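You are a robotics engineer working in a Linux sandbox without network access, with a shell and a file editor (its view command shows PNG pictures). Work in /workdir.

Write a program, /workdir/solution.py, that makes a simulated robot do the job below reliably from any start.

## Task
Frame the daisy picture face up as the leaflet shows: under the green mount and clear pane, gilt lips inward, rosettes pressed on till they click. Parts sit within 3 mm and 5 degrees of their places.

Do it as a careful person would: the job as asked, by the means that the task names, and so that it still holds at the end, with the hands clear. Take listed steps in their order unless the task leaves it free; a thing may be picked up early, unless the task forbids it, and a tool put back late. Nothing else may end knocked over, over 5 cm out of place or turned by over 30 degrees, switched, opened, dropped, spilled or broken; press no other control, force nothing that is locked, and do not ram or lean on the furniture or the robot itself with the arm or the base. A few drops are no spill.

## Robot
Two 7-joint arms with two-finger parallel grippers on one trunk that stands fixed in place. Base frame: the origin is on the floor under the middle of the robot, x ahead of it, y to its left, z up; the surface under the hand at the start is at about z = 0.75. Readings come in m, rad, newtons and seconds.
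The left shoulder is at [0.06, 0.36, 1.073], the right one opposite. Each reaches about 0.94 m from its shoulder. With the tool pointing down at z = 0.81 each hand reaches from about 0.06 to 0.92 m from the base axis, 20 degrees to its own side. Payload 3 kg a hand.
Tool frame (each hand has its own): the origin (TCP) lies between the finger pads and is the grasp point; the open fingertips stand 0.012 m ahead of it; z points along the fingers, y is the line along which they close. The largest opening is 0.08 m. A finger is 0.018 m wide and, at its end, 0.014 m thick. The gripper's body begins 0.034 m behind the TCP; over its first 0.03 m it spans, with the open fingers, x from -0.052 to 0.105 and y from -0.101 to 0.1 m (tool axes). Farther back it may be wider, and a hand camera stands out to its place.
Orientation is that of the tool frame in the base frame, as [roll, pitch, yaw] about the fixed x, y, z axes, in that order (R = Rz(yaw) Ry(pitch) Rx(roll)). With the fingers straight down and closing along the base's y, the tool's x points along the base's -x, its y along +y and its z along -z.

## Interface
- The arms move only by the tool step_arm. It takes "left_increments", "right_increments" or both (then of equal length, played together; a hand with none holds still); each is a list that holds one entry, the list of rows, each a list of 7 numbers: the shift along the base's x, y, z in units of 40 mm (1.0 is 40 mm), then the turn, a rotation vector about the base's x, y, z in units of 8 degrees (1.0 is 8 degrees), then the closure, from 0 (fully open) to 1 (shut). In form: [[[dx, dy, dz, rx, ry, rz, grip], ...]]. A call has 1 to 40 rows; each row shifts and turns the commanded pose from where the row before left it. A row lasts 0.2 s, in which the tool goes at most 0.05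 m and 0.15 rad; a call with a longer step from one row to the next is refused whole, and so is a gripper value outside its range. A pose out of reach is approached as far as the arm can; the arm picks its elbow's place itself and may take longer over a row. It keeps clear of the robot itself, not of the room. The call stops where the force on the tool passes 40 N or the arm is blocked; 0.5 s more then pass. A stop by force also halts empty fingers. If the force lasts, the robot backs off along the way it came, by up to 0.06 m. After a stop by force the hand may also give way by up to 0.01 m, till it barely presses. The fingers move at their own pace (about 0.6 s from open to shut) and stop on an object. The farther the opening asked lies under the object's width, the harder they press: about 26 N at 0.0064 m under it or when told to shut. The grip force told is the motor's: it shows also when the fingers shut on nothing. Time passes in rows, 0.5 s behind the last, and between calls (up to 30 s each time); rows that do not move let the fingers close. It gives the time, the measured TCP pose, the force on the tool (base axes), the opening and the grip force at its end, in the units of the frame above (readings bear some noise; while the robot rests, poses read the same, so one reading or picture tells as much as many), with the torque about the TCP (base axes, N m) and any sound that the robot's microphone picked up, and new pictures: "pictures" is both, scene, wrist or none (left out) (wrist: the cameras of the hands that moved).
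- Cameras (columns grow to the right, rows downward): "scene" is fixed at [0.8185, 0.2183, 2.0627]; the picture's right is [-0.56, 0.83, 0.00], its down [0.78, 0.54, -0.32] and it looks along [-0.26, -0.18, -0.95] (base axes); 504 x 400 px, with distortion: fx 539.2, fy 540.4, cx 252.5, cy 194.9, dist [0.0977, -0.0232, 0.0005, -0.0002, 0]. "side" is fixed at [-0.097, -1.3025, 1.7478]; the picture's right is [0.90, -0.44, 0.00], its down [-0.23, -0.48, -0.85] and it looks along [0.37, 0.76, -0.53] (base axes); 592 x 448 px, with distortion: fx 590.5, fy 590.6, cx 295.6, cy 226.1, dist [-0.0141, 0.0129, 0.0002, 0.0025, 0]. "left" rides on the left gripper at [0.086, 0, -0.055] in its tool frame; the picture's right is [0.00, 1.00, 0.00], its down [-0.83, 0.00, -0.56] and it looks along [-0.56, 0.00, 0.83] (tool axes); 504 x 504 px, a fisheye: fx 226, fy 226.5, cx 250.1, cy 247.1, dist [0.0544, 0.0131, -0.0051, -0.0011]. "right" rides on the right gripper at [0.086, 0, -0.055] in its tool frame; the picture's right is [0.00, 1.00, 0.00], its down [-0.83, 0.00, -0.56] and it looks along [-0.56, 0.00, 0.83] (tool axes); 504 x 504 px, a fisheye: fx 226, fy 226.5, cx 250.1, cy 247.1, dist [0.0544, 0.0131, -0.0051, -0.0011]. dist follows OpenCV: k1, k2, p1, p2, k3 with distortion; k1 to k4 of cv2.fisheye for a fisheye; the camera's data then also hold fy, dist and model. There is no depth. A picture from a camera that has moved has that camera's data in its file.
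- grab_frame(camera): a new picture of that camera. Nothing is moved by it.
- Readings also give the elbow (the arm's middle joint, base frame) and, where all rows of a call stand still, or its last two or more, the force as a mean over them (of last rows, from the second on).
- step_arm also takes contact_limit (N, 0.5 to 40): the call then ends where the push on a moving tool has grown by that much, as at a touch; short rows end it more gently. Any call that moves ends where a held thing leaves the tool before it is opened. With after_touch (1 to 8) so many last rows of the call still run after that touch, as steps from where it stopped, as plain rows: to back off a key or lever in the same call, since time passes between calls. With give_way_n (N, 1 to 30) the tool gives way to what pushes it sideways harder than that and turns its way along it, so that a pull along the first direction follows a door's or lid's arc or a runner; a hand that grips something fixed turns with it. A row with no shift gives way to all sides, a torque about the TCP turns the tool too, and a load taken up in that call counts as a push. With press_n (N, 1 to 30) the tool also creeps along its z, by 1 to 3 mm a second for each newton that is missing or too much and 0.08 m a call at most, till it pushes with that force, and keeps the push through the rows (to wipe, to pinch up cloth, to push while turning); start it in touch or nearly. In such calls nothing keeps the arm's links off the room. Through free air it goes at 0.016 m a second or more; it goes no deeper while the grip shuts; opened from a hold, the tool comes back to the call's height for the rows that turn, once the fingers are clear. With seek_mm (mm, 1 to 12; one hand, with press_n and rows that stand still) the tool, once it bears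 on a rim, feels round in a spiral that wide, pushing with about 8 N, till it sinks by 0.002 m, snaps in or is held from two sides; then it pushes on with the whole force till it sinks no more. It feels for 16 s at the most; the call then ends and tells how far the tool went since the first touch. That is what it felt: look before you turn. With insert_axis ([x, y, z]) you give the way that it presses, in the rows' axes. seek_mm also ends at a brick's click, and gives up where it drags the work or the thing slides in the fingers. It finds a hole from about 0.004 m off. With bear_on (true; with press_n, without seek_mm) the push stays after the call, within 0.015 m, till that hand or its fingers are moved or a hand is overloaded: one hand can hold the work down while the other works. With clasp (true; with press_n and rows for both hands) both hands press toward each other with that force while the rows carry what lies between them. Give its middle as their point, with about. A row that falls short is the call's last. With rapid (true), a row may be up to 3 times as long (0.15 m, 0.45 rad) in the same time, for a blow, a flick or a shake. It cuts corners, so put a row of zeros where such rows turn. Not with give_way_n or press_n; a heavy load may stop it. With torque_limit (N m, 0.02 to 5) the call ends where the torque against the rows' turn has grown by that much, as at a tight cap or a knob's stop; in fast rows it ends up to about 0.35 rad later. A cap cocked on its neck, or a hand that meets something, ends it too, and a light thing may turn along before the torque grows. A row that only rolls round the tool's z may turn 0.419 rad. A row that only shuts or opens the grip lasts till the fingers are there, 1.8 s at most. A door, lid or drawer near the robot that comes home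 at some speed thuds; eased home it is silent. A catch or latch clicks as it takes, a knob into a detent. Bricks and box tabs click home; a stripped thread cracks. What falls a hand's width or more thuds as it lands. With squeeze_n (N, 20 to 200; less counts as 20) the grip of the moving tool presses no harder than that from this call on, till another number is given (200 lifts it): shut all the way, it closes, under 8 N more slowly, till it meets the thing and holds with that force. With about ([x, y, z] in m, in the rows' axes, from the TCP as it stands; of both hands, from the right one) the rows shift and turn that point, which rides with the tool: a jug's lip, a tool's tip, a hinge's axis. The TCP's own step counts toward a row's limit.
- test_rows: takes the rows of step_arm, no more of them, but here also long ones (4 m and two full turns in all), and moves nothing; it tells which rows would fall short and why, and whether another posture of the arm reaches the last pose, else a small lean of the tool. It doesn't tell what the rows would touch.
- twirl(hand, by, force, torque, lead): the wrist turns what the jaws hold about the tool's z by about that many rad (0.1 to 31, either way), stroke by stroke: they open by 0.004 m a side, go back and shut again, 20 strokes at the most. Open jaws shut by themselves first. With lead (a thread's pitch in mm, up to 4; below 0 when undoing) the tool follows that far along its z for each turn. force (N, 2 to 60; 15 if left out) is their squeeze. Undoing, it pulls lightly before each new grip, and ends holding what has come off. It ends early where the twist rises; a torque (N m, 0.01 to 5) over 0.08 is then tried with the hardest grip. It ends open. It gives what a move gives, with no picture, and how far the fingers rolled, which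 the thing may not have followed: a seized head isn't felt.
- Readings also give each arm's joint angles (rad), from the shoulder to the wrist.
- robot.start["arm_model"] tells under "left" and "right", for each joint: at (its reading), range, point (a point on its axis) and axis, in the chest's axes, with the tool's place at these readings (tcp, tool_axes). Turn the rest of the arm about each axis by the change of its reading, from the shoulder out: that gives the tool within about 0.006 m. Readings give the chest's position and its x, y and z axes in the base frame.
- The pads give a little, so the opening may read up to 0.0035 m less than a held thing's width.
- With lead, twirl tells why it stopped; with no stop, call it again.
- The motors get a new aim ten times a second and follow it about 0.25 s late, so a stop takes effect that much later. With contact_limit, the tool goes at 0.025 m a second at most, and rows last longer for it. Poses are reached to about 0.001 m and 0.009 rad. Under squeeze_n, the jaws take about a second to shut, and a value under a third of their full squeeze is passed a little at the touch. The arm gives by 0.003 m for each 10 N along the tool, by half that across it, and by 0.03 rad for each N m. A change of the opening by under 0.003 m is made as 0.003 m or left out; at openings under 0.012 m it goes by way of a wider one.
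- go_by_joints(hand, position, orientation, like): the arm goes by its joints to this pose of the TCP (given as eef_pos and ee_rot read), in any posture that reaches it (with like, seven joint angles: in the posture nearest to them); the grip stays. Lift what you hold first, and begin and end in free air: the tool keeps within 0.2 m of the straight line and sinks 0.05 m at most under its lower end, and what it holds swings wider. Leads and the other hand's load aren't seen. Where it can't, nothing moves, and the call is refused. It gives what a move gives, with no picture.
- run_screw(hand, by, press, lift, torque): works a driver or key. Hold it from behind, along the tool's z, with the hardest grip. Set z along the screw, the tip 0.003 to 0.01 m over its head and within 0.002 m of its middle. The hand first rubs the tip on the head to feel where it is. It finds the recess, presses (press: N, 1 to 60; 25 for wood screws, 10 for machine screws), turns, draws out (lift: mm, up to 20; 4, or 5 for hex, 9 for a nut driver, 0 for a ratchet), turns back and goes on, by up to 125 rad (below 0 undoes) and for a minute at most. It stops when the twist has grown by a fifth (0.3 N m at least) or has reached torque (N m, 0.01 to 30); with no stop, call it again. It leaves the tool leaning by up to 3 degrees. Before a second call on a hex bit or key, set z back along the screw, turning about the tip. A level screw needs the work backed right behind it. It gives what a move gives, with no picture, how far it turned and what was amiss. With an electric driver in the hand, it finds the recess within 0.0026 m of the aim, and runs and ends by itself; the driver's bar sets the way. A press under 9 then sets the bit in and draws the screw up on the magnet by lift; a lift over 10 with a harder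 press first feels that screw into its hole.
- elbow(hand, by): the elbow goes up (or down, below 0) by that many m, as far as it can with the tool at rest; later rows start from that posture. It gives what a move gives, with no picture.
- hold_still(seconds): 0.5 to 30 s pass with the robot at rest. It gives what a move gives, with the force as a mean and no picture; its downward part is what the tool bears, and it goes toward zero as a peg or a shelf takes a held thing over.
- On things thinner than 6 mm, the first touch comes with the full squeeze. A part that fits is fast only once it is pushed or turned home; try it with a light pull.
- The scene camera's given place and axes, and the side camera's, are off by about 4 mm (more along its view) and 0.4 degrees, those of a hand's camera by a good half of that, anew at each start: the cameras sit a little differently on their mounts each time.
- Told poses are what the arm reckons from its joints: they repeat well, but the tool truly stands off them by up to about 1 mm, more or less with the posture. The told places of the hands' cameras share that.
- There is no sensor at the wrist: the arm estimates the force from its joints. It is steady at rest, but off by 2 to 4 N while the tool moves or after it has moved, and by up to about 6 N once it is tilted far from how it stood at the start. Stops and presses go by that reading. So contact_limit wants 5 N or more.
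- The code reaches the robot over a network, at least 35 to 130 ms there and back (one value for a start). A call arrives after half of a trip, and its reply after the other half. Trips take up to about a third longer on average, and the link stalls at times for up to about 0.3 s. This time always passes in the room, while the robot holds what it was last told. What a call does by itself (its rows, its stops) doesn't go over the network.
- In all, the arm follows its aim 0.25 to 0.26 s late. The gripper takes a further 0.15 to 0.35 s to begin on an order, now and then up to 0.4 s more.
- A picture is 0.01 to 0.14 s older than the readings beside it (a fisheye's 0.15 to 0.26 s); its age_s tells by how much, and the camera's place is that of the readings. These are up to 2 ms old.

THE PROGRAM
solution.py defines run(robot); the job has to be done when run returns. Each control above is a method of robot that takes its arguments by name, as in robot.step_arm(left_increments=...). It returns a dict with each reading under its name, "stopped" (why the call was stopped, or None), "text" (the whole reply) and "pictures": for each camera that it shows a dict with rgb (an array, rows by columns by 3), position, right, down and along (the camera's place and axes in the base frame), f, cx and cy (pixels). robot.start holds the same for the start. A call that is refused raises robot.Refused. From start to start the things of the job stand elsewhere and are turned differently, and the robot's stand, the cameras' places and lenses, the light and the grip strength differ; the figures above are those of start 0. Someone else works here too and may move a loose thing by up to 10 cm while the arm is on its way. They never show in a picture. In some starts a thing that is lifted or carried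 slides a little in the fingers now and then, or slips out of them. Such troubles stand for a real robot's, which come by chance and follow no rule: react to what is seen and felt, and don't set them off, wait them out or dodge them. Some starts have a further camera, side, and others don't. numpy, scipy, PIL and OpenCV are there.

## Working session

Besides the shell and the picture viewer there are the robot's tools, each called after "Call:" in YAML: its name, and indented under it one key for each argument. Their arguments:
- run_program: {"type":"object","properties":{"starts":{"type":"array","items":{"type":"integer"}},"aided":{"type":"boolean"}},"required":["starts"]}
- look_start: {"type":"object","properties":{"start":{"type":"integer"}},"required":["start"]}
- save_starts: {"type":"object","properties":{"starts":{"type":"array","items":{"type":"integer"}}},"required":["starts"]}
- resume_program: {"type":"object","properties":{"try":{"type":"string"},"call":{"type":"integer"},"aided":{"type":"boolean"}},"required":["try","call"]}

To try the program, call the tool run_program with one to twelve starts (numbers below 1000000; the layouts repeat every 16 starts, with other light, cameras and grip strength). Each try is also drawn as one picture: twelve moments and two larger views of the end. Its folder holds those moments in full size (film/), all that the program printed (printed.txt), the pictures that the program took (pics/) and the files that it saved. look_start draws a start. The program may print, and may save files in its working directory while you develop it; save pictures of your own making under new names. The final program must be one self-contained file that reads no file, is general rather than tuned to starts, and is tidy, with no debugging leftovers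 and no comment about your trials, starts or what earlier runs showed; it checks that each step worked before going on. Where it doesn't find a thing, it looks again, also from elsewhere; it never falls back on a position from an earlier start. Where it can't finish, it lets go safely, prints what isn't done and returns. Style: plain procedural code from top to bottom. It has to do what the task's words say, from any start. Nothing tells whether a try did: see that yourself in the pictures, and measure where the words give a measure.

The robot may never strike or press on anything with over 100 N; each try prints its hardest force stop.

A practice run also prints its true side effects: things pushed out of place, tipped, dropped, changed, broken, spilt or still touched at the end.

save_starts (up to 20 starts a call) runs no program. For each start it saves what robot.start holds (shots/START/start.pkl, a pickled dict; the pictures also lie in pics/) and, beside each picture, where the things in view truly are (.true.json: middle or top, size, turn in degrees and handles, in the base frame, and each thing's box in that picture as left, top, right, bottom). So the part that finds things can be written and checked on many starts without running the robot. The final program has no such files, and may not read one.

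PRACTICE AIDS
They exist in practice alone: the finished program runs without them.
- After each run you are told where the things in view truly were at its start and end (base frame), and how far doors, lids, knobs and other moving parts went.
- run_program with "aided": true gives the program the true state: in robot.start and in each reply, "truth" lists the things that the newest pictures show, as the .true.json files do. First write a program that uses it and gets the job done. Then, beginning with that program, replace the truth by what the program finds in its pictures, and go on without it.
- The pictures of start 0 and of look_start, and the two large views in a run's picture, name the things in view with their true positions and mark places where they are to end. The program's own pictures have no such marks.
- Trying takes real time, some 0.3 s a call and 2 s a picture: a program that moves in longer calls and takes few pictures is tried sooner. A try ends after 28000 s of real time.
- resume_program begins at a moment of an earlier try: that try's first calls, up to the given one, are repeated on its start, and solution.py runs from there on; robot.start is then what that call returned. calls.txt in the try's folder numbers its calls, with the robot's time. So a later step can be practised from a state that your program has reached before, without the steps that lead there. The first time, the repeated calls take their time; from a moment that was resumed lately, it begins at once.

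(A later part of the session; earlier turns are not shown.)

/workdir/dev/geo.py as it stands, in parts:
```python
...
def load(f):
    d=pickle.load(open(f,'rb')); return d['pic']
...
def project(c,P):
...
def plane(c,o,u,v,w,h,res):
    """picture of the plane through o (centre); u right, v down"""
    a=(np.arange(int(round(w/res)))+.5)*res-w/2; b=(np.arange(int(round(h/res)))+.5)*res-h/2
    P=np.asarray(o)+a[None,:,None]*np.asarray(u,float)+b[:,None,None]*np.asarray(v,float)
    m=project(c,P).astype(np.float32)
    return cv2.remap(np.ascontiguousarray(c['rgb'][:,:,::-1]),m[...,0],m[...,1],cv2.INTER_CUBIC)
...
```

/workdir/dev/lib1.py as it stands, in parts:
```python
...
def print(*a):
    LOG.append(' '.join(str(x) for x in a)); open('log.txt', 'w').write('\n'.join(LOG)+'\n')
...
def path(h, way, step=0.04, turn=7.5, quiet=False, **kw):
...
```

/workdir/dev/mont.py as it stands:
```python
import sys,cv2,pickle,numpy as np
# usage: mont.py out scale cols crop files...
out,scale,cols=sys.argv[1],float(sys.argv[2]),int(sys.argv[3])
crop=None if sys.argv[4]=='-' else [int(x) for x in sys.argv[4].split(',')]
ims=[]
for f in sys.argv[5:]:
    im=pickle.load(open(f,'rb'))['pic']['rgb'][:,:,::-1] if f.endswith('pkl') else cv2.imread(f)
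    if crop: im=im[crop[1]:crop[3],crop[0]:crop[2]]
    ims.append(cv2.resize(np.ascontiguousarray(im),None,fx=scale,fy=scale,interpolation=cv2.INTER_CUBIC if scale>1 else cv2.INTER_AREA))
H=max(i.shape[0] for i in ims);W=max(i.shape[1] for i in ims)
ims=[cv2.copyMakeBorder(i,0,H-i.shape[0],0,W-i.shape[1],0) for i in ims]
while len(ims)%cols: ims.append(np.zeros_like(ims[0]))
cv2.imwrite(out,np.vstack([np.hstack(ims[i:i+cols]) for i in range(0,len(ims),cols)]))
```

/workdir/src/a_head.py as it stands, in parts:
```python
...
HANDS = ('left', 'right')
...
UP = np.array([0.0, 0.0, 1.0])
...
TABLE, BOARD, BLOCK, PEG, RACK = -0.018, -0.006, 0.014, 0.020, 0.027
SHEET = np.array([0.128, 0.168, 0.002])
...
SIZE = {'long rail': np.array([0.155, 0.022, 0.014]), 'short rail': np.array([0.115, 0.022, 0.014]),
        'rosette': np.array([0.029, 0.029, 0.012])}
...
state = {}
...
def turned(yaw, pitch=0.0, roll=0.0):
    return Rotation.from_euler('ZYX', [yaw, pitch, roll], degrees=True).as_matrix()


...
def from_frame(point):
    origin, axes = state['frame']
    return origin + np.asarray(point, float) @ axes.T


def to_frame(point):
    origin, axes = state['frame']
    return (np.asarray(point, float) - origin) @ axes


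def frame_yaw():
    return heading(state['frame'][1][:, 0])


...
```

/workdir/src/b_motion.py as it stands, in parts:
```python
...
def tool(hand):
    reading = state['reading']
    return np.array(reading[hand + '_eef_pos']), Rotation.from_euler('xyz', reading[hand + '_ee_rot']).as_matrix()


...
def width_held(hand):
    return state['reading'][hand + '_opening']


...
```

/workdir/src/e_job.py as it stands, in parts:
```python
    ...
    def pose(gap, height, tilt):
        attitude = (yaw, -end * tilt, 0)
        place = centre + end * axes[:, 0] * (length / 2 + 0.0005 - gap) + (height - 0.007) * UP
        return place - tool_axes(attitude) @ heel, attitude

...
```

```bash
cd /workdir; for s in 11 1 4; do echo == $s; grep -vE " down |plate|sheet|went since" runs/011_start$s/log.txt | cut -c1-130 | head -64; done
```

```text
== 11
 224.2 survey 8
 228.8 PLAN put_on right long rail (0.069, 0, 0.007, 90) [-0.001 -0.234  0.001] [0. 0. 7.] 90 0
 242.1    ERR (2, -1)
 249.4 level [ 0.1 -0.3 -0.2] [0.8, -1.8, -0.8]
 251.3 set True 3.7 [-0.8 -0.2  3.1] [0.1, -0.3, 0.0]
 262.9 rail 0.5
 272.1 PLAN drag right long rail None [ 0.113 -0.162  0.001] [ 0.  0. 19.] 0 0
 283.6 slide [0.6 0.4 0.5] [0.4, 2.9, 4.1]
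 293.4 PLAN put_on right long rail (-0.069, 0, 0.007, -90) [ 0.114 -0.221  0.001] [ -1. -50.   7.] 89 1
 308.9    ERR (-2, 1.5)
 316.3 level [ 0.6 -0.8  1. ] [0.4, -4.0, 1.1]
 318.2 set True 3.8 [-0.3 -0.3  4.3] [0.5, -1.9, -0.9]
 328.9 rail 9.2
 328.9 SETBACK the long rail does not sit on its pins
 356.3 survey 7
 361.1 PLAN put_on right long rail (-0.069, 0, 0.007, -90) [-0.066  0.001  0.014] [0. 0. 7.] 90 0
 371.8    ERR (0, -2)
 379.1 level [-0.3 -0.9  0.2] [0.3, 0.1, 0.3]
 380.8 set False 4.8 [ 0.3  0.2 -0. ] [2.7, -0.2, 2.7]
 391.1 rail 0.6
 404.8 PLAN put_on left short rail (0, -0.089, 0.007, 0) [-0.055 -0.236  0.001] [0. 0. 7.] 270 -90
 418.6    ERR (1, 2.5)
 426.5 level [-0.3 -0.3  0.7] [-2.8, -2.0, 1.1]
 428.3 set True 3.8 [-0.6  0.1  4.5] [-1.2, -1.1, 0.9]
 440.7 rail 8.9
 440.7 SETBACK the short rail does not sit on its pins
 470.3 survey 6
 484.8 PLAN put_on left short rail (0, -0.089, 0.007, 0) [ 0.    -0.082  0.014] [0. 0. 7.] 180 0
 496.2    ERR (2, -1)
 504.0 level [ 0.6 -0.1  0.5] [-1.6, -0.8, -0.7]
 506.1 set False 4.0 [-0.4 -0.6 -0.2] [0.9, -2.3, 0.9]
 517.0 rail 0.6
 541.4 PLAN put_on left short rail (0, 0.089, 0.007, 180) [-0.127 -0.248  0.001] [0. 0. 7.] 237 123
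 561.1    ERR (-2, 1.5)
 568.9 level [-0.8 -0.6  1.3] [-3.1, -1.7, 3.6]
 570.5 set True 4.4 [-0.9 -0.2  4.5] [-1.9, -1.7, 1.0]
 581.4 rail 0.6
 593.2 PLAN put_on right rosette (-0.07, 0.09, 0.021, 0) [-0.128  0.068  0.   ] [0. 0. 8.] 45 0
 605.1    ERR 3.5
 610.5 peg False [-0.4  0.1  4.9] [-0.4, -0.2, 0.4]
 614.9 seek True [-0.1 -3.7 -1.1] [0.4, -0.5, -0.1]
 625.5 rosette True -0.1
 637.9 PLAN put_on left rosette (0.07, 0.09, 0.021, 0) [0.052 0.164 0.   ] [0. 0. 8.] 315 0
 651.3    ERR 2
 657.4 peg False [-0.1 -0.6  0.4] [1.3, -3.7, 3.9]
 662.7 seek True [-0.6 -0.7 -1. ] [0.0, -0.7, 0.9]
 674.3 rosette True -0.2
 687.0 SETBACK moved
 715.2 survey 2
 719.9 PLAN put_on right rosette (-0.07, -0.09, 0.021, 0) [-0.125 -0.19   0.   ] [0. 0. 8.] 120 15
 732.4    ERR 1.5
 738.6 peg False [0.5 0.9 0.5] [0.7, 0.0, 2.1]
 740.5 seek True [-0.   0.7 -0.7] [1.7, -0.1, -1.2]
 751.0 rosette True 0.1
 767.6 PLAN put_on left rosette (0.07, -0.09, 0.021, 0) [-0.169 -0.003  0.   ] [0. 0. 8.] 210 15
 781.6    ERR 2.5
 788.9 peg False [ 0.2 -0.5  4.5] [0.0, -0.9, -0.8]
 793.9 seek True [-2.8  1.  -1.3] [0.8, -1.6, 0.9]
 805.5 rosette True -1.0
 812.7 free {'long rail': [], 'short rail': [], 'rosette': []}
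== 1
 221.0 survey 8
 229.2 PLAN put_on right long rail (0.069, 0, 0.007, 90) [ 0.123 -0.247  0.001] [-30.   5.   7.] -9 99
 245.9    ERR (2, -1)
 253.2 level [ 0.2 -0.7 -0.1] [-0.1, -3.0, 0.2]
 254.9 set False 4.2 [-0.5  0.1  2.3] [-3.1, -4.1, 3.2]
 266.9 rail 0.8
 274.3 PLAN put_on right long rail (-0.069, 0, 0.007, -90) [ 0.019 -0.138  0.001] [40.  3.  7.] 4 86
 289.4    ERR (-2, 1.5)
 296.6 level [0.1 1.9 2.2] [3.3, -1.4, 2.1]
 298.0 set True 5.3 [0.1 1.8 6.9] [1.8, -1.9, -0.2]
 309.2 rail 11.3
 309.2 SETBACK the long rail does not sit on its pins
 337.4 survey 7
 342.3 PLAN put_on right long rail (-0.069, 0, 0.007, -90) [-0.066  0.004  0.018] [0. 0. 7.] 89 1
 353.3    ERR (0, -2)
 360.6 level [ 0.1 -0.3  0.5] [1.9, -1.9, -0.6]
 362.0 set True 4.0 [ 0.8 -0.9  5.8] [1.9, -2.0, -0.3]
 373.1 rail 0.6
 386.9 PLAN put_on left short rail (0, -0.089, 0.007, 0) [-0.055 -0.236  0.001] [0. 0. 7.] 270 -90
 399.5    ERR (1, 2.5)
 407.4 level [0.3 0.2 0.7] [0.2, 1.1, 0.8]
 409.1 set True 3.9 [0.  0.2 4.1] [-1.9, -0.2, 3.1]
 420.4 rail 0.8
 435.7 PLAN put_on right short rail (0, 0.089, 0.007, 180) [-0.143 -0.214  0.001] [0. 0. 7.] 125 -125
 451.7    ERR (2, -1)
 459.5 level [0.7 0.3 0.6] [3.3, -1.6, -1.3]
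 461.2 set True 3.8 [0.6 0.1 2.9] [1.2, -0.5, 2.0]
 472.4 rail 0.8
 478.5 PLAN put_on right rosette (-0.07, -0.09, 0.021, 0) [-0.15  -0.095  0.   ] [0. 0. 8.] 315 0
 489.0    ERR 2.5
 493.3 peg False [ 0.3 -0.6  2.8] [0.8, -1.4, 1.4]
 495.6 seek True [-0.8 -1.1 -0.5] [0.2, -1.0, 1.6]
 506.4 rosette True 0.2
 516.7 PLAN put_on left rosette (-0.07, 0.09, 0.021, 0) [-0.16   0.146  0.   ] [0. 0. 8.] 45 0
 527.6    ERR 3.5
 533.2 peg False [ 0.  -0.2  5.1] [-0.5, 0.8, 2.1]
 537.5 seek True [-0.1 -3.5 -1. ] [-0.5, 0.3, 1.8]
 548.0 rosette True 0.2
 553.3 PLAN put_on left rosette (0.07, -0.09, 0.021, 0) [-0.158 -0.027  0.   ] [0. 0. 8.] 30 15
 566.2    ERR 2
 572.2 peg False [ 0.7 -0.1  0.4] [-1.1, 1.3, 1.9]
 577.3 seek True [ 2.5  0.9 -0.7] [0.1, 1.7, 2.8]
 588.7 rosette True 0.2
 599.7 PLAN lay_down left rosette None [-0.177  0.048 -0.004] [-6.  0.  0.] 180 0
 628.6 PLAN put_on left rosette (0.07, 0.09, 0.021, 0) [-0.124  0.049  0.   ] [0. 0. 8.] 30 15
 641.6    ERR 1.5
 647.1 peg False [-0.4  0.6  3.7] [-0.7, 1.5, 0.6]
 650.0 seek True [-0.   0.6 -0.8] [-1.3, 1.8, 2.7]
 661.5 rosette True 0.1
 666.6 free {'long rail': [], 'short rail': [], 'rosette': []}
== 4
 237.5 survey 8
 242.8 PLAN put_on right long rail (-0.069, 0, 0.007, -90) [ 0.069 -0.261  0.001] [0. 0. 7.] 94 -4
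 257.4    ERR (2, -1)
 265.1 level [-0.2  1.   1.4] [-0.7, 2.8, 1.3]
 267.3 set False 4.2 [-0.2  1.2  0.2] [-0.6, 2.7, 1.1]
 278.9 rail 0.7
 289.0 PLAN put_on right long rail (0.069, 0, 0.007, 90) [-0.011 -0.261  0.001] [ -1. -30.   7.] -92 -178
 307.5    ERR (-2, 1.5)
 315.2 level [0.4 1.2 0.7] [-1.1, 1.9, 2.1]
 317.3 set True 4.2 [-0.4  0.1  4.5] [-0.3, 0.6, 0.7]
 329.2 rail 11.4
 329.2 SETBACK the long rail does not sit on its pins
 358.9 survey 7
 364.6 PLAN put_on right long rail (0.069, 0, 0.007, 90) [ 0.066 -0.004  0.018] [0. 0. 7.] 90 0
 378.1    ERR (0, -2)
 385.7 level [ 0.4 -0.7  1.1] [-1.0, -0.9, 3.7]
 387.4 set True 4.0 [ 0.4 -0.2  6.7] [-2.3, -0.2, 2.3]
 401.2 rail 3.1
 401.2 SETBACK the long rail does not sit on its pins
 432.0 survey 7
 432.0 SETBACK there is no way to take a long rail
```

```bash
cd /workdir; ls runs/010_start0/*.pkl | sed 's/.*\///' | tr '\n' ' '; cat > dev/col.py <<'E'
import sys,glob,pickle,numpy as np,cv2
sys.path.insert(0,'dev'); from geo import *
def samp(c,P):
    uv=project(c,P); ok=(np.hypot(uv[:,0]-250,uv[:,1]-247)<240)&(uv[:,1]<300)&(uv[:,1]>2)&(uv[:,0]>2)&(uv[:,0]<501)&(((P-c['position'])@c['along'])>0)
    uv=np.round(uv[ok]).astype(int); return c['rgb'][uv[:,1],uv[:,0]].astype(float)
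def f(rgb,W):
    l=np.log(rgb+4)-np.log(W+4); return np.stack([l.mean(-1),l[...,0]-l[...,1],l[...,2]-l[...,1]],-1)
for run in sorted(glob.glob('runs/01[01]_start*')):
  for hand in('left','right'):
    out={k:[] for k in('board','rail','gilt','ros','plate','table','cleat')};Ws=[]
    for fn in sorted(glob.glob(run+'/*_part.pkl')+glob.glob(run+'/*_calib.pkl')+glob.glob(run+'/*_survey.pkl')):
        d=pickle.load(open(fn,'rb')); c=d['pic']
        if d['hand']!=hand: continue
        T=d['truth']; b=[t for t in T if t['name']=='framing drawing board']
        if not b: continue
        B=np.array(b[0]['centre'])-[0.09,0,0]; B[2]=0.768
        g=np.array([[x,y,-0.006] for x in np.arange(-0.16,0.14,0.01) for y in np.arange(-0.32,0.18,0.01) if abs(x)>0.1 or abs(y)>0.12])+B
        s=samp(c,g)
        if len(s)<30: continue
        W=np.median(s,0); Ws.append(W); out['board'].append(f(s,W))
        out['table'].append(f(samp(c,np.array([[x,y,-0.018] for x in np.arange(-0.16,0.14,0.01) for y in (-0.42,-0.44,0.42)])+B),W))
        if 'calib' in fn:
            out['plate'].append(f(samp(c,np.array([[x,y,0] for x in np.arange(-0.05,0.05,0.01) for y in np.arange(-0.07,0.07,0.01)])+B),W))
            out['cleat'].append(f(samp(c,np.array([[x,y,0] for x in (-0.085,0.085) for y in np.arange(-0.04,0.04,0.01)])+B),W))
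        for t in T:
            if t['tilt']>3 or np.linalg.norm(np.array(t['centre'])-c['position'])>0.2: continue
            R=Rot.from_euler('z',t['yaw'],degrees=True).as_matrix()
            if 'rail' in t['name']:
                out['rail'].append(f(samp(c,t['centre']+np.array([[x,y,0.007] for x in np.arange(-0.05,0.05,0.01) for y in (-0.003,0.002,0.006)])@R.T),W))
            if 'rosette' in t['name']:
                out['ros'].append(f(samp(c,t['centre']+np.array([[x,y,0.003] for x in np.arange(-0.008,0.009,0.002) for y in np.arange(-0.008,0.009,0.002)])@R.T),W))
    Ws=np.array(Ws); print(run[5:],hand,'W',Ws.min(0),Ws.max(0))
    for k,v in out.items():
        if v and len(np.vstack(v))>5 and run.endswith(('t0','t4')):
            v=np.vstack(v); print('   %-6s'%k,*[np.round(np.percentile(v[:,i],[10,50,90]),2) for i in range(3)])
E
python dev/col.py
```

```text
000_find.pkl 001_calib.pkl 002_calib.pkl 003_calib.pkl 004_find.pkl 005_calib.pkl 006_calib.pkl 007_calib.pkl 008_sheet.pkl 009_sheet.pkl 010_frame.pkl 011_sheet.pkl 012_sheet.pkl 013_frame.pkl 014_sheet.pkl 015_sheet.pkl 016_frame.pkl 017_survey.pkl 018_survey.pkl 019_survey.pkl 020_survey.pkl 021_survey.pkl 022_part.pkl 023_part.pkl 024_held.pkl 025_part.pkl 026_part.pkl 027_held.pkl 028_part.pkl 029_part.pkl 030_held.pkl 031_part.pkl 032_part.pkl 033_held.pkl 034_part.pkl 035_part.pkl 036_held.pkl 037_part.pkl 038_part.pkl 039_held.pkl 040_part.pkl 041_part.pkl 042_part.pkl 043_part.pkl 044_held.pkl 045_part.pkl 046_part.pkl 047_part.pkl 048_part.pkl 049_part.pkl 050_part.pkl 051_held.pkl 010_start0 left W [135. 121.  96.] [168. 152. 122.]
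   board  [-0.25  0.    0.08] [-0.01  0.    0.01] [-0.02  0.    0.03]
   rail   [-0.99 -0.68 -0.47] [0.09 0.15 0.2 ] [-0.03  0.03  0.13]
   ros    [-0.7  -0.49 -0.13] [0.08 0.12 0.16] [-0.75 -0.61 -0.48]
   plate  [-0.82 -0.46 -0.38] [0.13 0.14 0.15] [-0.1  -0.06 -0.04]
   table  [-0.05  0.04  0.07] [-0.13 -0.12 -0.12] [0.2  0.21 0.22]
   cleat  [-0.21 -0.04 -0.01] [0.1  0.13 0.14] [-0.11 -0.09 -0.03]
010_start0 right W [88.  78.5 62. ] [140. 129. 105.]
   board  [-0.54 -0.    0.15] [-0.02  0.    0.07] [-0.03  0.    0.04]
   rail   [-1.07 -0.68 -0.37] [0.03 0.11 0.17] [0.01 0.1  0.17]
   ros    [-0.8  -0.53 -0.07] [0.07 0.13 0.17] [-0.86 -0.64 -0.44]
   plate  [-0.64 -0.44 -0.33] [0.13 0.15 0.17] [-0.09 -0.06 -0.03]
   table  [0.15 0.24 0.36] [-0.15 -0.13 -0.12] [0.21 0.22 0.23]
   cleat  [-0.07 -0.02  0.08] [0.1  0.13 0.15] [-0.11 -0.08 -0.02]
010_start12 left W [116. 102.  77.] [154.5 137.  105. ]
010_start12 right W [118. 102.  80.] [161.  140.5 107. ]
011_start1 left W [110. 102.  83.] [147. 139. 112.]
011_start1 right W [88. 79. 61.] [137.  123.5  96. ]
011_start11 left W [89. 82. 63.] [156. 143. 111.]
011_start11 right W [114.5 103.5  79.5] [183. 167. 132.]
011_start4 left W [138. 118.  89.] [172. 146. 111.]
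   board  [-0.26  0.    0.1 ] [-0.01 -0.    0.01] [-0.02  0.    0.02]
   ros    [-0.55 -0.2   0.37] [0.02 0.09 0.16] [-0.8  -0.51 -0.28]
   plate  [-0.68 -0.43 -0.28] [0.12 0.13 0.15] [-0.09 -0.07 -0.04]
   table  [0.05 0.12 0.16] [-0.13 -0.13 -0.12] [0.2  0.21 0.22]
   cleat  [-1.4  -0.23  0.03] [0.13 0.14 0.34] [-0.54 -0.12 -0.08]
011_start4 right W [107.  96.  73.] [144. 131. 101.]
   board  [-0.55 -0.    0.16] [-0.02 -0.    0.1 ] [-0.03  0.01  0.04]
   rail   [-0.75 -0.44 -0.27] [0.06 0.12 0.17] [-0.02  0.07  0.14]
   ros    [-0.53 -0.15  0.33] [0.   0.07 0.13] [-0.73 -0.46 -0.19]
   plate  [-0.56 -0.4  -0.28] [0.13 0.14 0.15] [-0.1  -0.07 -0.05]
   table  [0.03 0.19 0.25] [-0.15 -0.14 -0.13] [0.21 0.22 0.23]
   cleat  [-0.04  0.02  0.07] [0.11 0.14 0.15] [-0.13 -0.09 -0.02]
```

```bash
cd /workdir; python dev/mont.py pics/m1.png 0.4 8 - shots/{0,1,2,3,4,5,6,7,8,9,10,11,12,13,14,15}/pics/*right.png
```

```text
(no output)
```

View /workdir/pics/m1.png

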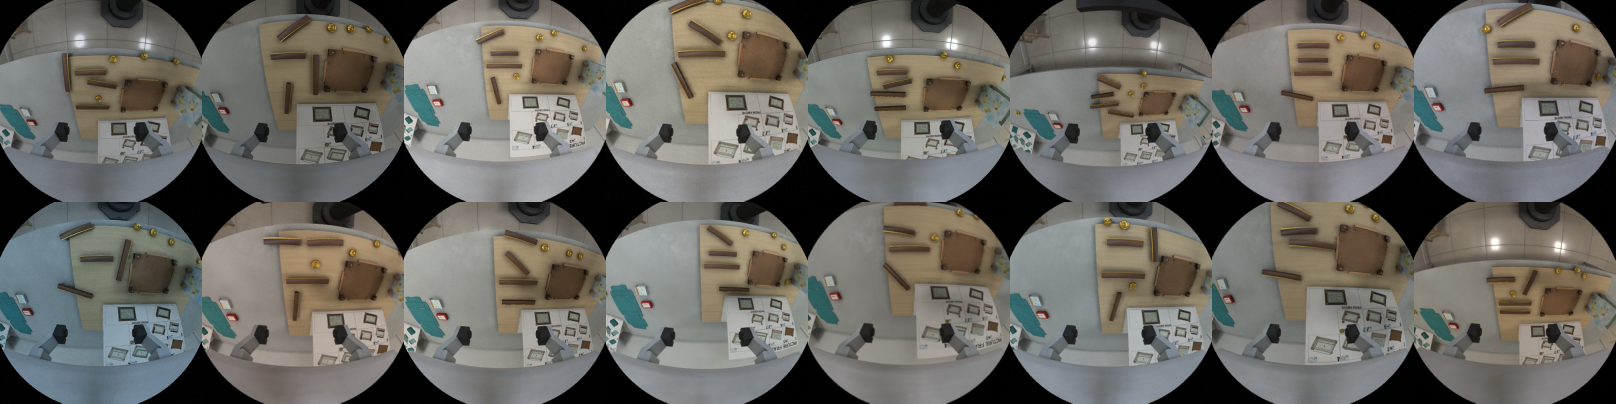

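```bash
cd /workdir; python - <<'E'
import sys,glob,pickle,numpy as np,cv2
sys.path.insert(0,'dev'); from geo import *
ims=[]
for fn in ['runs/010_start0/%s_part.pkl'%n for n in ('034','035','040','041','042','043')]+['runs/010_start12/021_survey.pkl','runs/011_start4/019_survey.pkl']+['runs/010_start0/022_part.pkl','runs/010_start0/023_part.pkl']:
    d=pickle.load(open(fn,'rb')); c=d['pic']
    if 'part' in d: p=d['part']['p']
    else: p=np.array(min([t for t in d['truth'] if 'rosette' in t['name']],key=lambda t:np.linalg.norm(np.array(t['centre'])-c['position']))['centre'])
    if 'part' in d and 'rail' in d['part']['kind']: p=p+[0,-0.06,0]
    w=p-c['position']; w/=np.linalg.norm(w); u=np.cross(w,[0,0,1]); u/=np.linalg.norm(u); v=np.cross(w,u)
    im=plane(c,p,u,v,0.06,0.06,0.0002); cv2.putText(im,'%d'%np.degrees(np.arccos(-w[2])),(3,15),0,0.5,(255,255,255)); cv2.drawMarker(im,(150,150),(0,0,255),0,8)
    ims.append(im)
cv2.imwrite('pics/m1.png',np.vstack([np.hstack(ims[:5]),np.hstack(ims[5:])]))
E
```

```text
(no output)
```

View /workdir/pics/m1.png

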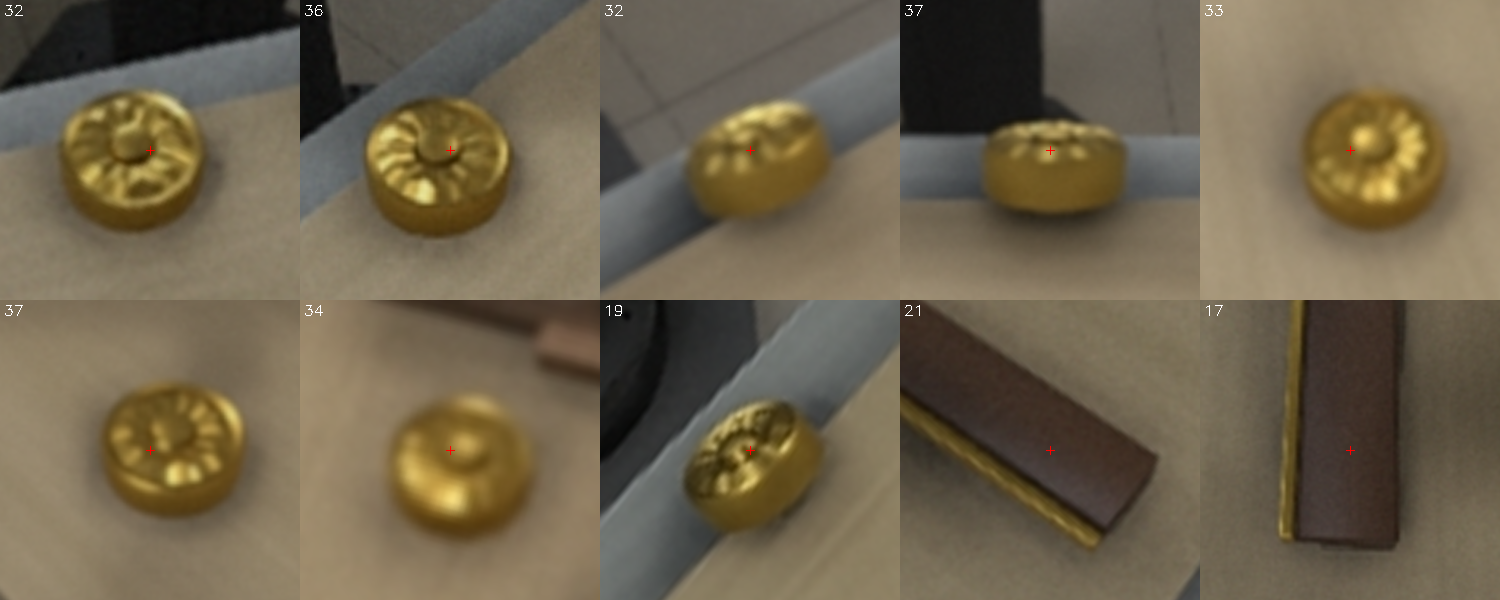

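```bash
cd /workdir/src && cat > c1_vision.py <<'E'
# ---------------------------------------------------------------- shapes
# A shape is a list of convex solids, each of one material. A body is a shape at a pose.

NOTHING, WOOD, GOLD, COOL, MASKED = range(5)


def prism(outline, low, high, material):
    """An upright solid over a counter-clockwise outline: its bounding planes and points along its edges."""
    outline = np.array(outline, float)
    sides = np.roll(outline, -1, axis=0) - outline
    normals = np.column_stack([sides[:, 1], -sides[:, 0], np.zeros(len(sides))])
    edges = [(np.append(corner, z), np.append(side, 0)) for corner, side in zip(outline, sides) for z in (low, high)]
    edges += [(np.append(corner, low), (high - low) * UP) for corner in outline]
    points, tangents = [], []
    for start, span in edges:
        count = int(np.ceil(np.linalg.norm(span) / 0.003))
        points += [start + span * (i + 0.5) / count for i in range(count)]
        tangents += [span / np.linalg.norm(span)] * count
    return {'normals': np.vstack([normals, UP, -UP]), 'offsets': np.append((normals[:, :2] * outline).sum(1), [high, -low]),
            'points': np.array(points), 'tangents': np.array(tangents), 'material': material}


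def box(middle, half, low, high, material):
    return prism(np.array(middle) + np.array([(1, 1), (-1, 1), (-1, -1), (1, -1)]) * half, low, high, material)


def drum(middle, radius, low, high, material):
    return prism([middle + radius * turned(angle)[:2, 0] for angle in range(0, 360, 15)], low, high, material)


def rail_shape(length):
    """A rail about its middle, with x along it and the gilt lip toward y."""
    return [box((0, -0.0035), (length / 2, 0.0075), -0.007, 0.0, WOOD), box((0, -0.0015), (length / 2, 0.0095), 0.0, 0.007, WOOD),
            box((0, 0.0095), (length / 2, 0.0015), 0.0, 0.006, GOLD)]


CORNERS = [np.array([x, y]) for x in (1, -1) for y in (1, -1)]
SHAPE = {
    'long rail': rail_shape(SIZE['long rail'][0]),
    'short rail': rail_shape(SIZE['short rail'][0]),
    'rosette': [drum((0, 0), 0.0142, -0.006, 0.004, GOLD)],
    'sheet': [box((0, 0), SHEET[:2] / 2, -0.001, 0.001, COOL)],
    'back': [box((0, 0), (0.08, 0.1), BOARD, 0, WOOD)]
    + [box(corner * (0.069, 0.089), (0.011, 0.011), 0, BLOCK, WOOD) for corner in CORNERS]
    + [box(corner * (0.07, 0.09), (0.003, 0.003), BLOCK, PEG, MASKED) for corner in CORNERS],
    'cleats': [box((x, 0), (0.006, 0.052), BOARD, 0.001, MASKED) for x in (0.0845, -0.0845)]
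    + [box((0, y), (0.042, 0.006), BOARD, 0.001, MASKED) for y in (0.1045, -0.1045)],
    'rack': [box((x, 0.25), (0.01, 0.067), BOARD, RACK, MASKED) for x in (0.025, -0.045)],
    'leaflet': [prism([(0.145, BOARD), (0.35, BOARD), (0.28, 0.265)], -0.213, 0.213, MASKED)],
    'gripper': [box((-0.012, 0), (0.04, 0.105), -0.15, -0.033, MASKED)],
    'finger': [box((0, 0.008), (0.011, 0.009), -0.012, 0.014, MASKED), box((0, 0.018), (0.013, 0.019), -0.04, -0.002, MASKED)],
}


def body(part):
    return SHAPE[part['kind']], part['p'], part['R']


def fixtures():
    origin, axes = state['frame']
    return [(SHAPE['cleats'] + SHAPE['rack'], origin, axes), (SHAPE['leaflet'], origin, axes @ turned(0, 0, 90))]


def materials_met(origin, rays, bodies):
    """The material that each ray from a point meets first."""
    nearest, met = np.full(len(rays), np.inf), np.full(len(rays), NOTHING)
    for shape, position, axes in bodies:
        start, directions = (origin - position) @ axes, rays @ axes
        for solid in shape:
            facing = directions @ solid['normals'].T + 1e-15
            crossing = (solid['offsets'] - solid['normals'] @ start) / facing
            enter = np.where(facing < 0, crossing, -np.inf).max(axis=1)
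            hit = (0 < enter) & (enter < np.where(facing > 0, crossing, np.inf).min(axis=1)) & (enter < nearest)
            nearest[hit], met[hit] = enter[hit], solid['material']
    return met


# ---------------------------------------------------------------- pictures

def make_view(hand, picture):
    position, axes = tool(hand)
    gripper = [(SHAPE['gripper'], position, axes)]
    gripper += [(SHAPE['finger'], position + side * width_held(hand) / 2 * axes[:, 1], axes * (side, side, 1)) for side in (1, -1)]
    return {'hand': hand, 'picture': picture, 'gripper': gripper,
            'rgb': cv2.GaussianBlur(picture['rgb'].astype(np.float32), (0, 0), 0.7) + 4}


def camera(view, correction=None):
    """A view's camera pose, with the shift and the turn found for that camera's mount."""
    picture = view['picture']
    correction = state['mount'][view['hand']] if correction is None else correction
    axes = np.column_stack([picture['right'], picture['down'], picture['along']])
    return picture['position'] + axes @ correction[:3], axes @ Rotation.from_rotvec(correction[3:]).as_matrix()


def pixels(view, points):
    """Where points show in the fisheye picture, and whether they show at all."""
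    picture = view['picture']
    position, axes = camera(view)
    local = (points - position) @ axes
    radius = np.hypot(local[..., 0], local[..., 1]) + 1e-12
    angle = np.arctan2(radius, local[..., 2])
    scale = angle * np.polyval([*picture['dist'][::-1], 1], angle ** 2) / radius
    u, v = picture['f'] * local[..., 0] * scale + picture['cx'], picture['fy'] * local[..., 1] * scale + picture['cy']
    rows, columns = view['rgb'].shape[:2]
    return u, v, (angle < 1.06) & (u > 1) & (u < columns - 2) & (v > 1) & (v < rows - 2)


def colours_at(view, points):
    """The colours at a two-way array of points, and where there are any."""
    u, v, shown = pixels(view, points)
    return cv2.remap(view['rgb'], u.astype(np.float32), v.astype(np.float32), cv2.INTER_LINEAR, borderMode=cv2.BORDER_REPLICATE), shown


def unmasked(view, points, bodies):
    origin = camera(view)[0]
    return (materials_met(origin, (points - origin).reshape(-1, 3), view['gripper'] + bodies) != MASKED).reshape(points.shape[:-1])


def grid(middle, axes, half, pitch):
    """Points over a rectangle; x counts down the rows and y along the columns."""
    x, y = (pitch * np.arange(-round(reach / pitch), round(reach / pitch) + 1) for reach in half)
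    return middle + x[:, None, None] * axes[:, 0] + y[None, :, None] * axes[:, 1]


def balance(view):
    """Scales a view's colours so that the bare board reads one in each of them."""
    points = grid(from_frame([0.09, 0, BOARD]), state['frame'][1], (0.25, 0.32), 0.01)
    colours, shown = colours_at(view, points)
    outside = (np.abs(to_frame(points)[..., :2]) > (0.1, 0.12)).any(axis=-1)
    bare = colours[shown & outside & unmasked(view, points, fixtures())]
    if len(bare) > 60:
        state['board colour'][view['hand']] = np.median(bare, axis=0)
    view['rgb'] = view['rgb'] / state['board colour'][view['hand']]
    return view


def likeness(colours):
    """How much colours look like dark wood, like gold and like the blue or green of a sheet, each from 0 to 1."""
    red, blue = np.log(colours[..., 0] / colours[..., 1]), np.log(colours[..., 2] / colours[..., 1])
    return {WOOD: np.clip((red + 0.62 * blue - 0.02) / 0.06, 0, 1),
            GOLD: np.clip((-blue - 0.1) / 0.2, 0, 1) * np.clip((red + 0.06) / 0.06, 0, 1),
            COOL: np.clip((-red - 0.15) / 0.06, 0, 1)}


# ---------------------------------------------------------------- fitting shapes to pictures

PIXEL = 1 / 226
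CONTRAST = np.array([(0, 0, 0), (2.0, -3.5, 0.5), (0.5, 1.5, -2.0), (-2.5, 2.0, 0.5)], np.float32)


def trace_edges(view, targets, others, span):
    """Seeks the targets' outlines within some pixels of where they should be.

    Gives the outline points that should show, which of them were found, and for each the plane through
    the camera, in the camera's axes, in which the edge was seen.
    """
    origin, axes = camera(view)
    points = np.vstack([position + solid['points'] @ turn.T for shape, position, turn in targets for solid in shape])
    tangents = np.vstack([solid['tangents'] @ turn.T for shape, _, turn in targets for solid in shape])
    own = np.concatenate([[solid['material']] * len(solid['points']) for shape, _, _ in targets for solid in shape])
    rays = (points - origin) / np.linalg.norm(points - origin, axis=1, keepdims=True)
    outward = np.cross(tangents, rays)
    usable = (own != MASKED) & (np.linalg.norm(outward, axis=1) > 0.2) & pixels(view, points)[2]
    points, tangents, own, rays, outward = (each[usable] for each in (points, tangents, own, rays, outward))
    outward *= PIXEL / np.linalg.norm(outward, axis=1, keepdims=True)
    bodies = view['gripper'] + targets + others
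    met = np.array([materials_met(origin, rays + step * outward, bodies) for step in (-2, -0.05, 0.05, 2)])
    flip = met[2] == own
    met[:, flip], outward[flip] = met[::-1, flip], -outward[flip]
    usable = (met[1] == own) & (met[2] != own) & (met[3] == met[2]) & (met != MASKED).all(axis=0)
    usable &= (own == GOLD) | ((met[2] == NOTHING) & (met[0] == own)) | ((own == COOL) & (met[2] != COOL))
    points, tangents, own, rays, outward = (each[usable] for each in (points, tangents, own, rays, outward))
    if len(points) == 0:
        return points, np.zeros(0, bool), points
    steps = np.arange(-span - 1.5, span + 1.6, 0.5)
    colours, shown = colours_at(view, origin + rays[:, None] + steps[:, None] * outward[:, None])
    profile = np.einsum('nsc,nc->ns', colours, CONTRAST[own])
    fall, steps = profile[:, :-4] - profile[:, 4:], steps[2:-2]
    peaks = (fall[:, 1:-1] >= fall[:, :-2]) & (fall[:, 1:-1] > fall[:, 2:])
    rating = np.where(peaks, fall[:, 1:-1], 0) * np.exp(-0.5 * (steps[1:-1] / span) ** 2)
    rows, best = np.arange(len(points)), rating.argmax(axis=1) + 1
    before, at, after = (fall[rows, best + k] for k in (-1, 0, 1))
    offset = steps[best] + 0.25 * (after - before) / np.maximum(2 * at - before - after, 1e-6)
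    found = (rating.max(axis=1) > 0) & (at > 0.1) & shown[rows, best + 2]
    planes = np.cross(tangents, rays + offset[:, None] * outward)
    planes *= (np.sign((planes * outward).sum(axis=1)) / np.linalg.norm(planes, axis=1))[:, None]
    return points, found, planes @ axes


def fit(views, targets, others, doubt, spans, mount_doubt=None):
    """Moves the targets as one till their outlines lie on the edges in the pictures.

    The doubt tells how far the first target may be off, along and about the base's axes. With a doubt
    about the mount, the camera is corrected too. Gives that target's pose and the share of the outline seen.
    """
    hand, (_, pivot, start_axes) = views[0]['hand'], targets[0]
    scale = np.array([*doubt[:3], *np.radians(doubt[3:]), 0.5])
    if mount_doubt:
        scale = np.array([*scale, *[mount_doubt[0]] * 3, *[np.radians(mount_doubt[1])] * 3])
    guess = np.zeros(len(scale))

    def motion(values):
        return pivot + values[:3] * scale[:3], Rotation.from_rotvec(values[3:6] * scale[3:6]).as_matrix()

    def misfit(values, edges):
        position, turn = motion(values)
        errors = []
        for view, points, planes in edges:
            origin, axes = camera(view, values[7:] * scale[7:] if mount_doubt else None)
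            rays = (position + points @ turn.T - origin) @ axes
            errors.append((planes * rays).sum(axis=1) / np.linalg.norm(rays, axis=1) / PIXEL + values[6] * scale[6])
        return np.concatenate(errors)

    def cost(values, edges, slack):
        errors = misfit(values, edges)
        return np.append(np.sign(errors) * slack * np.sqrt(np.log1p((errors / slack) ** 2)), values)

    for span in spans:
        position, turn = motion(guess)
        moved = [(shape, position + turn @ (place - pivot), turn @ axes) for shape, place, axes in targets]
        traced = [(view, *trace_edges(view, moved, others, span)) for view in views]
        edges = [(view, (points[found] - position) @ turn, planes[found]) for view, points, found, planes in traced]
        guess = least_squares(cost, guess, args=(edges, span / 4), method='lm', xtol=1e-4).x
        if mount_doubt:
            state['mount'][hand] = guess[7:] * scale[7:]
    position, turn = motion(guess)
    expected = sum(len(points) for _, points, _, _ in traced)
    state['debug'] = (traced, misfit(guess, edges), guess[6] * scale[6])
    return (position, turn @ start_axes), (np.abs(misfit(guess, edges)) < 1.0).sum() / max(expected, 30)


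E
cat > /workdir/dev/vt.py <<'E'
import pickle,glob,sys,time
for f in ('a_head','b_motion','c1_vision','c2_find','d_plan'):
    try: exec(open(f'/workdir/src/{f}.py').read())
    except FileNotFoundError: pass
np.set_printoptions(suppress=True,linewidth=200)
KIND={'long frame rail':'long rail','short frame rail':'short rail','corner rosette':'rosette'}
def reset():
    state.update(mount={h:np.zeros(6) for h in HANDS},loose=[],seated=[]); state['board colour']={}
def loadv(fn,bal=True):
    d=pickle.load(open(fn,'rb')); state['reading']=d['reading']; v=make_view(d['hand'],d['pic']); v['d']=d; v['fn']=fn
    return balance(v) if bal else v
def trueB(v):
    t=[t for t in v['d']['truth'] if t['name']=='frame back']
    return np.array([*t[0]['centre'][:2],0.768]) if t else None
def draw(v,traced=None,k=2):
    im=cv2.resize(np.ascontiguousarray(v['picture']['rgb'][:,:,::-1]),None,fx=k,fy=k,interpolation=cv2.INTER_CUBIC)
    for w,pts,found,pl in traced or state['debug'][0]:
        if w is not v or not len(pts): continue
        u,vv,_=pixels(v,pts)
        for a,b,f in zip(u,vv,found): cv2.circle(im,(int((a+.5)*k*4-2),int((b+.5)*k*4-2)),5,(0,255,0) if f else (0,0,255),-1,cv2.LINE_AA,2)
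    return im
def calibrate(run,hand):
    fs=[f for f in sorted(glob.glob(run+'/*_calib.pkl')) if pickle.load(open(f,'rb'))['hand']==hand]
    B=trueB(loadv(fs[0],False)); state['frame']=(B+[0.003,-0.003,0],np.eye(3))
    vs=[loadv(f) for f in fs]
    state['frame'],sup=fit(vs,[(SHAPE['back'],*state['frame'])],fixtures(),(0.01,0.01,1e-5,0.01,0.01,3),(14,7,3,2),(0.004,0.5))
    return vs,B,sup
E
cat > /workdir/dev/t2.py <<'E'
exec(open('dev/vt.py').read())
for run in sorted(glob.glob('runs/01[01]_start*')):
    reset()
    for hand in HANDS:
        t=time.time(); vs,B,sup=calibrate(run,hand); m=state['mount'][hand]; e=state['debug'][1]
        print(run[5:],hand[0],'B err',np.round((state['frame'][0]-B)*1000,1),'yaw %.2f'%frame_yaw(),'mount',np.round(m[:3]*1000,1),np.round(np.degrees(m[3:]),2),'sup %.2f n %d mad %.2f bias %.2f t %.1f'%(sup,len(e),np.median(np.abs(e)),state['debug'][2],time.time()-t))
cv2.imwrite('pics/m1.png',np.hstack([draw(v,k=1) for v in vs]))
E
cd /workdir; python dev/t2.py
```

```text
010_start0 l B err [-0.2 -0.2 -0. ] yaw 0.07 mount [1.4 0.3 0.2] [ 0.   -0.03 -0.06] sup 0.91 n 406 mad 0.26 bias -0.75 t 0.2
010_start0 r B err [ 0.6 -0.9  0. ] yaw 0.14 mount [-1.2  0.7  0.7] [-0.16 -0.22 -0.11] sup 0.94 n 412 mad 0.25 bias -0.65 t 0.2
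010_start12 l B err [ 0.6  0.1 -0. ] yaw 0.04 mount [ 1.3  1.3 -2.6] [-0.25  0.01  0.  ] sup 0.81 n 411 mad 0.32 bias -0.64 t 0.2
010_start12 r B err [ 1.1 -0.   0. ] yaw -0.09 mount [1.7 1.9 2. ] [ 0.   -0.07 -0.04] sup 0.94 n 404 mad 0.27 bias -0.77 t 0.2
011_start1 l B err [-0.3  1.1  0. ] yaw -0.03 mount [ 1.5 -1.2 -0.6] [-0.18 -0.04 -0.1 ] sup 0.90 n 408 mad 0.27 bias -0.60 t 0.2
011_start1 r B err [-0.5  1.   0. ] yaw 0.08 mount [ 1.9 -0.9  1. ] [-0.21 -0.03 -0.05] sup 0.95 n 416 mad 0.23 bias -0.59 t 0.2
011_start11 l B err [-0.6 -1.2  0. ] yaw -0.03 mount [-0.7 -1.   0.6] [ 0.14 -0.03 -0.01] sup 0.93 n 423 mad 0.23 bias -0.58 t 0.2
011_start11 r B err [-0.7  0.5  0. ] yaw 0.05 mount [-1.  -3.   0.5] [ 0.2  -0.1  -0.09] sup 0.91 n 422 mad 0.31 bias -0.54 t 0.2
011_start4 l B err [-0.5 -0.5  0. ] yaw 0.14 mount [ 1.3 -1.3  3.8] [0.1  0.14 0.07] sup 0.93 n 408 mad 0.31 bias -0.71 t 0.2
011_start4 r B err [ 0.5 -0.1 -0. ] yaw 0.12 mount [ 0.   1.7 -1.9] [-0.03 -0.03 -0.01] sup 0.96 n 423 mad 0.25 bias -0.62 t 0.2
```

View /workdir/pics/m1.png

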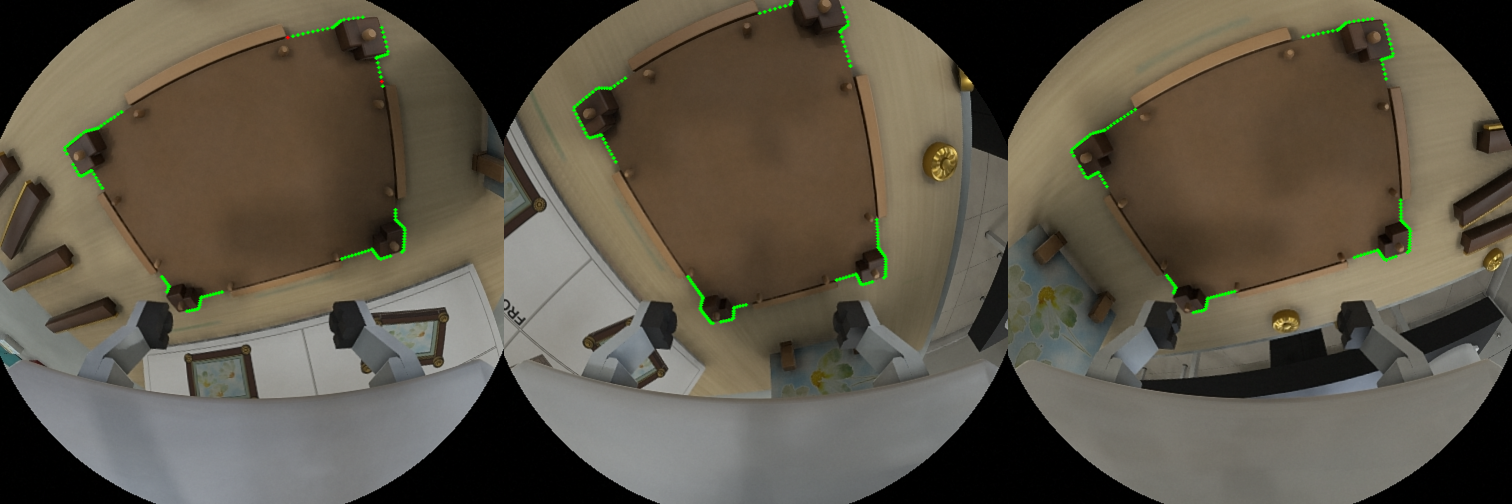

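```bash
cd /workdir; cat > dev/t3.py <<'E'
exec(open('dev/vt.py').read())
acc={}
for run in sorted(glob.glob('runs/01[01]_start*')):
    reset()
    for hand in HANDS:
        vs,B,sup=calibrate(run,hand); tr,e,b=state['debug']
        P=np.vstack([to_frame(p[f]) for v,p,f,pl in tr]); D=np.concatenate([np.linalg.norm(p[f]-camera(v)[0],axis=1) for v,p,f,pl in tr])
        off=-(e-b)*PIXEL*D*1000
        for p,o in zip(P,off):
            z='top' if p[2]>0.0135 else 'plate' if abs(p[2])<0.0005 else 'bottom' if p[2]<-0.0055 else 'vert'
            s='x' if abs(p[0])>0.0795 and abs(p[1])<0.0995 else 'y' if abs(p[1])>0.0995 and abs(p[0])<0.0795 else 'c' if abs(p[0])>0.0795 else 'in'
            acc.setdefault((z,s),[]).append(o)
for k in sorted(acc): print(k,len(acc[k]),np.round(np.percentile(acc[k],[20,50,80]),2))
E
python dev/t3.py
```

```text
('plate', 'x') 1045 [-0.5  -0.31 -0.  ]
('plate', 'y') 667 [-0.53 -0.29  0.01]
('top', 'x') 720 [-0.96 -0.7  -0.46]
('top', 'y') 569 [-1.01 -0.73 -0.52]
('vert', 'x') 599 [-0.8  -0.67 -0.51]
('vert', 'y') 533 [-0.77 -0.53 -0.26]
```

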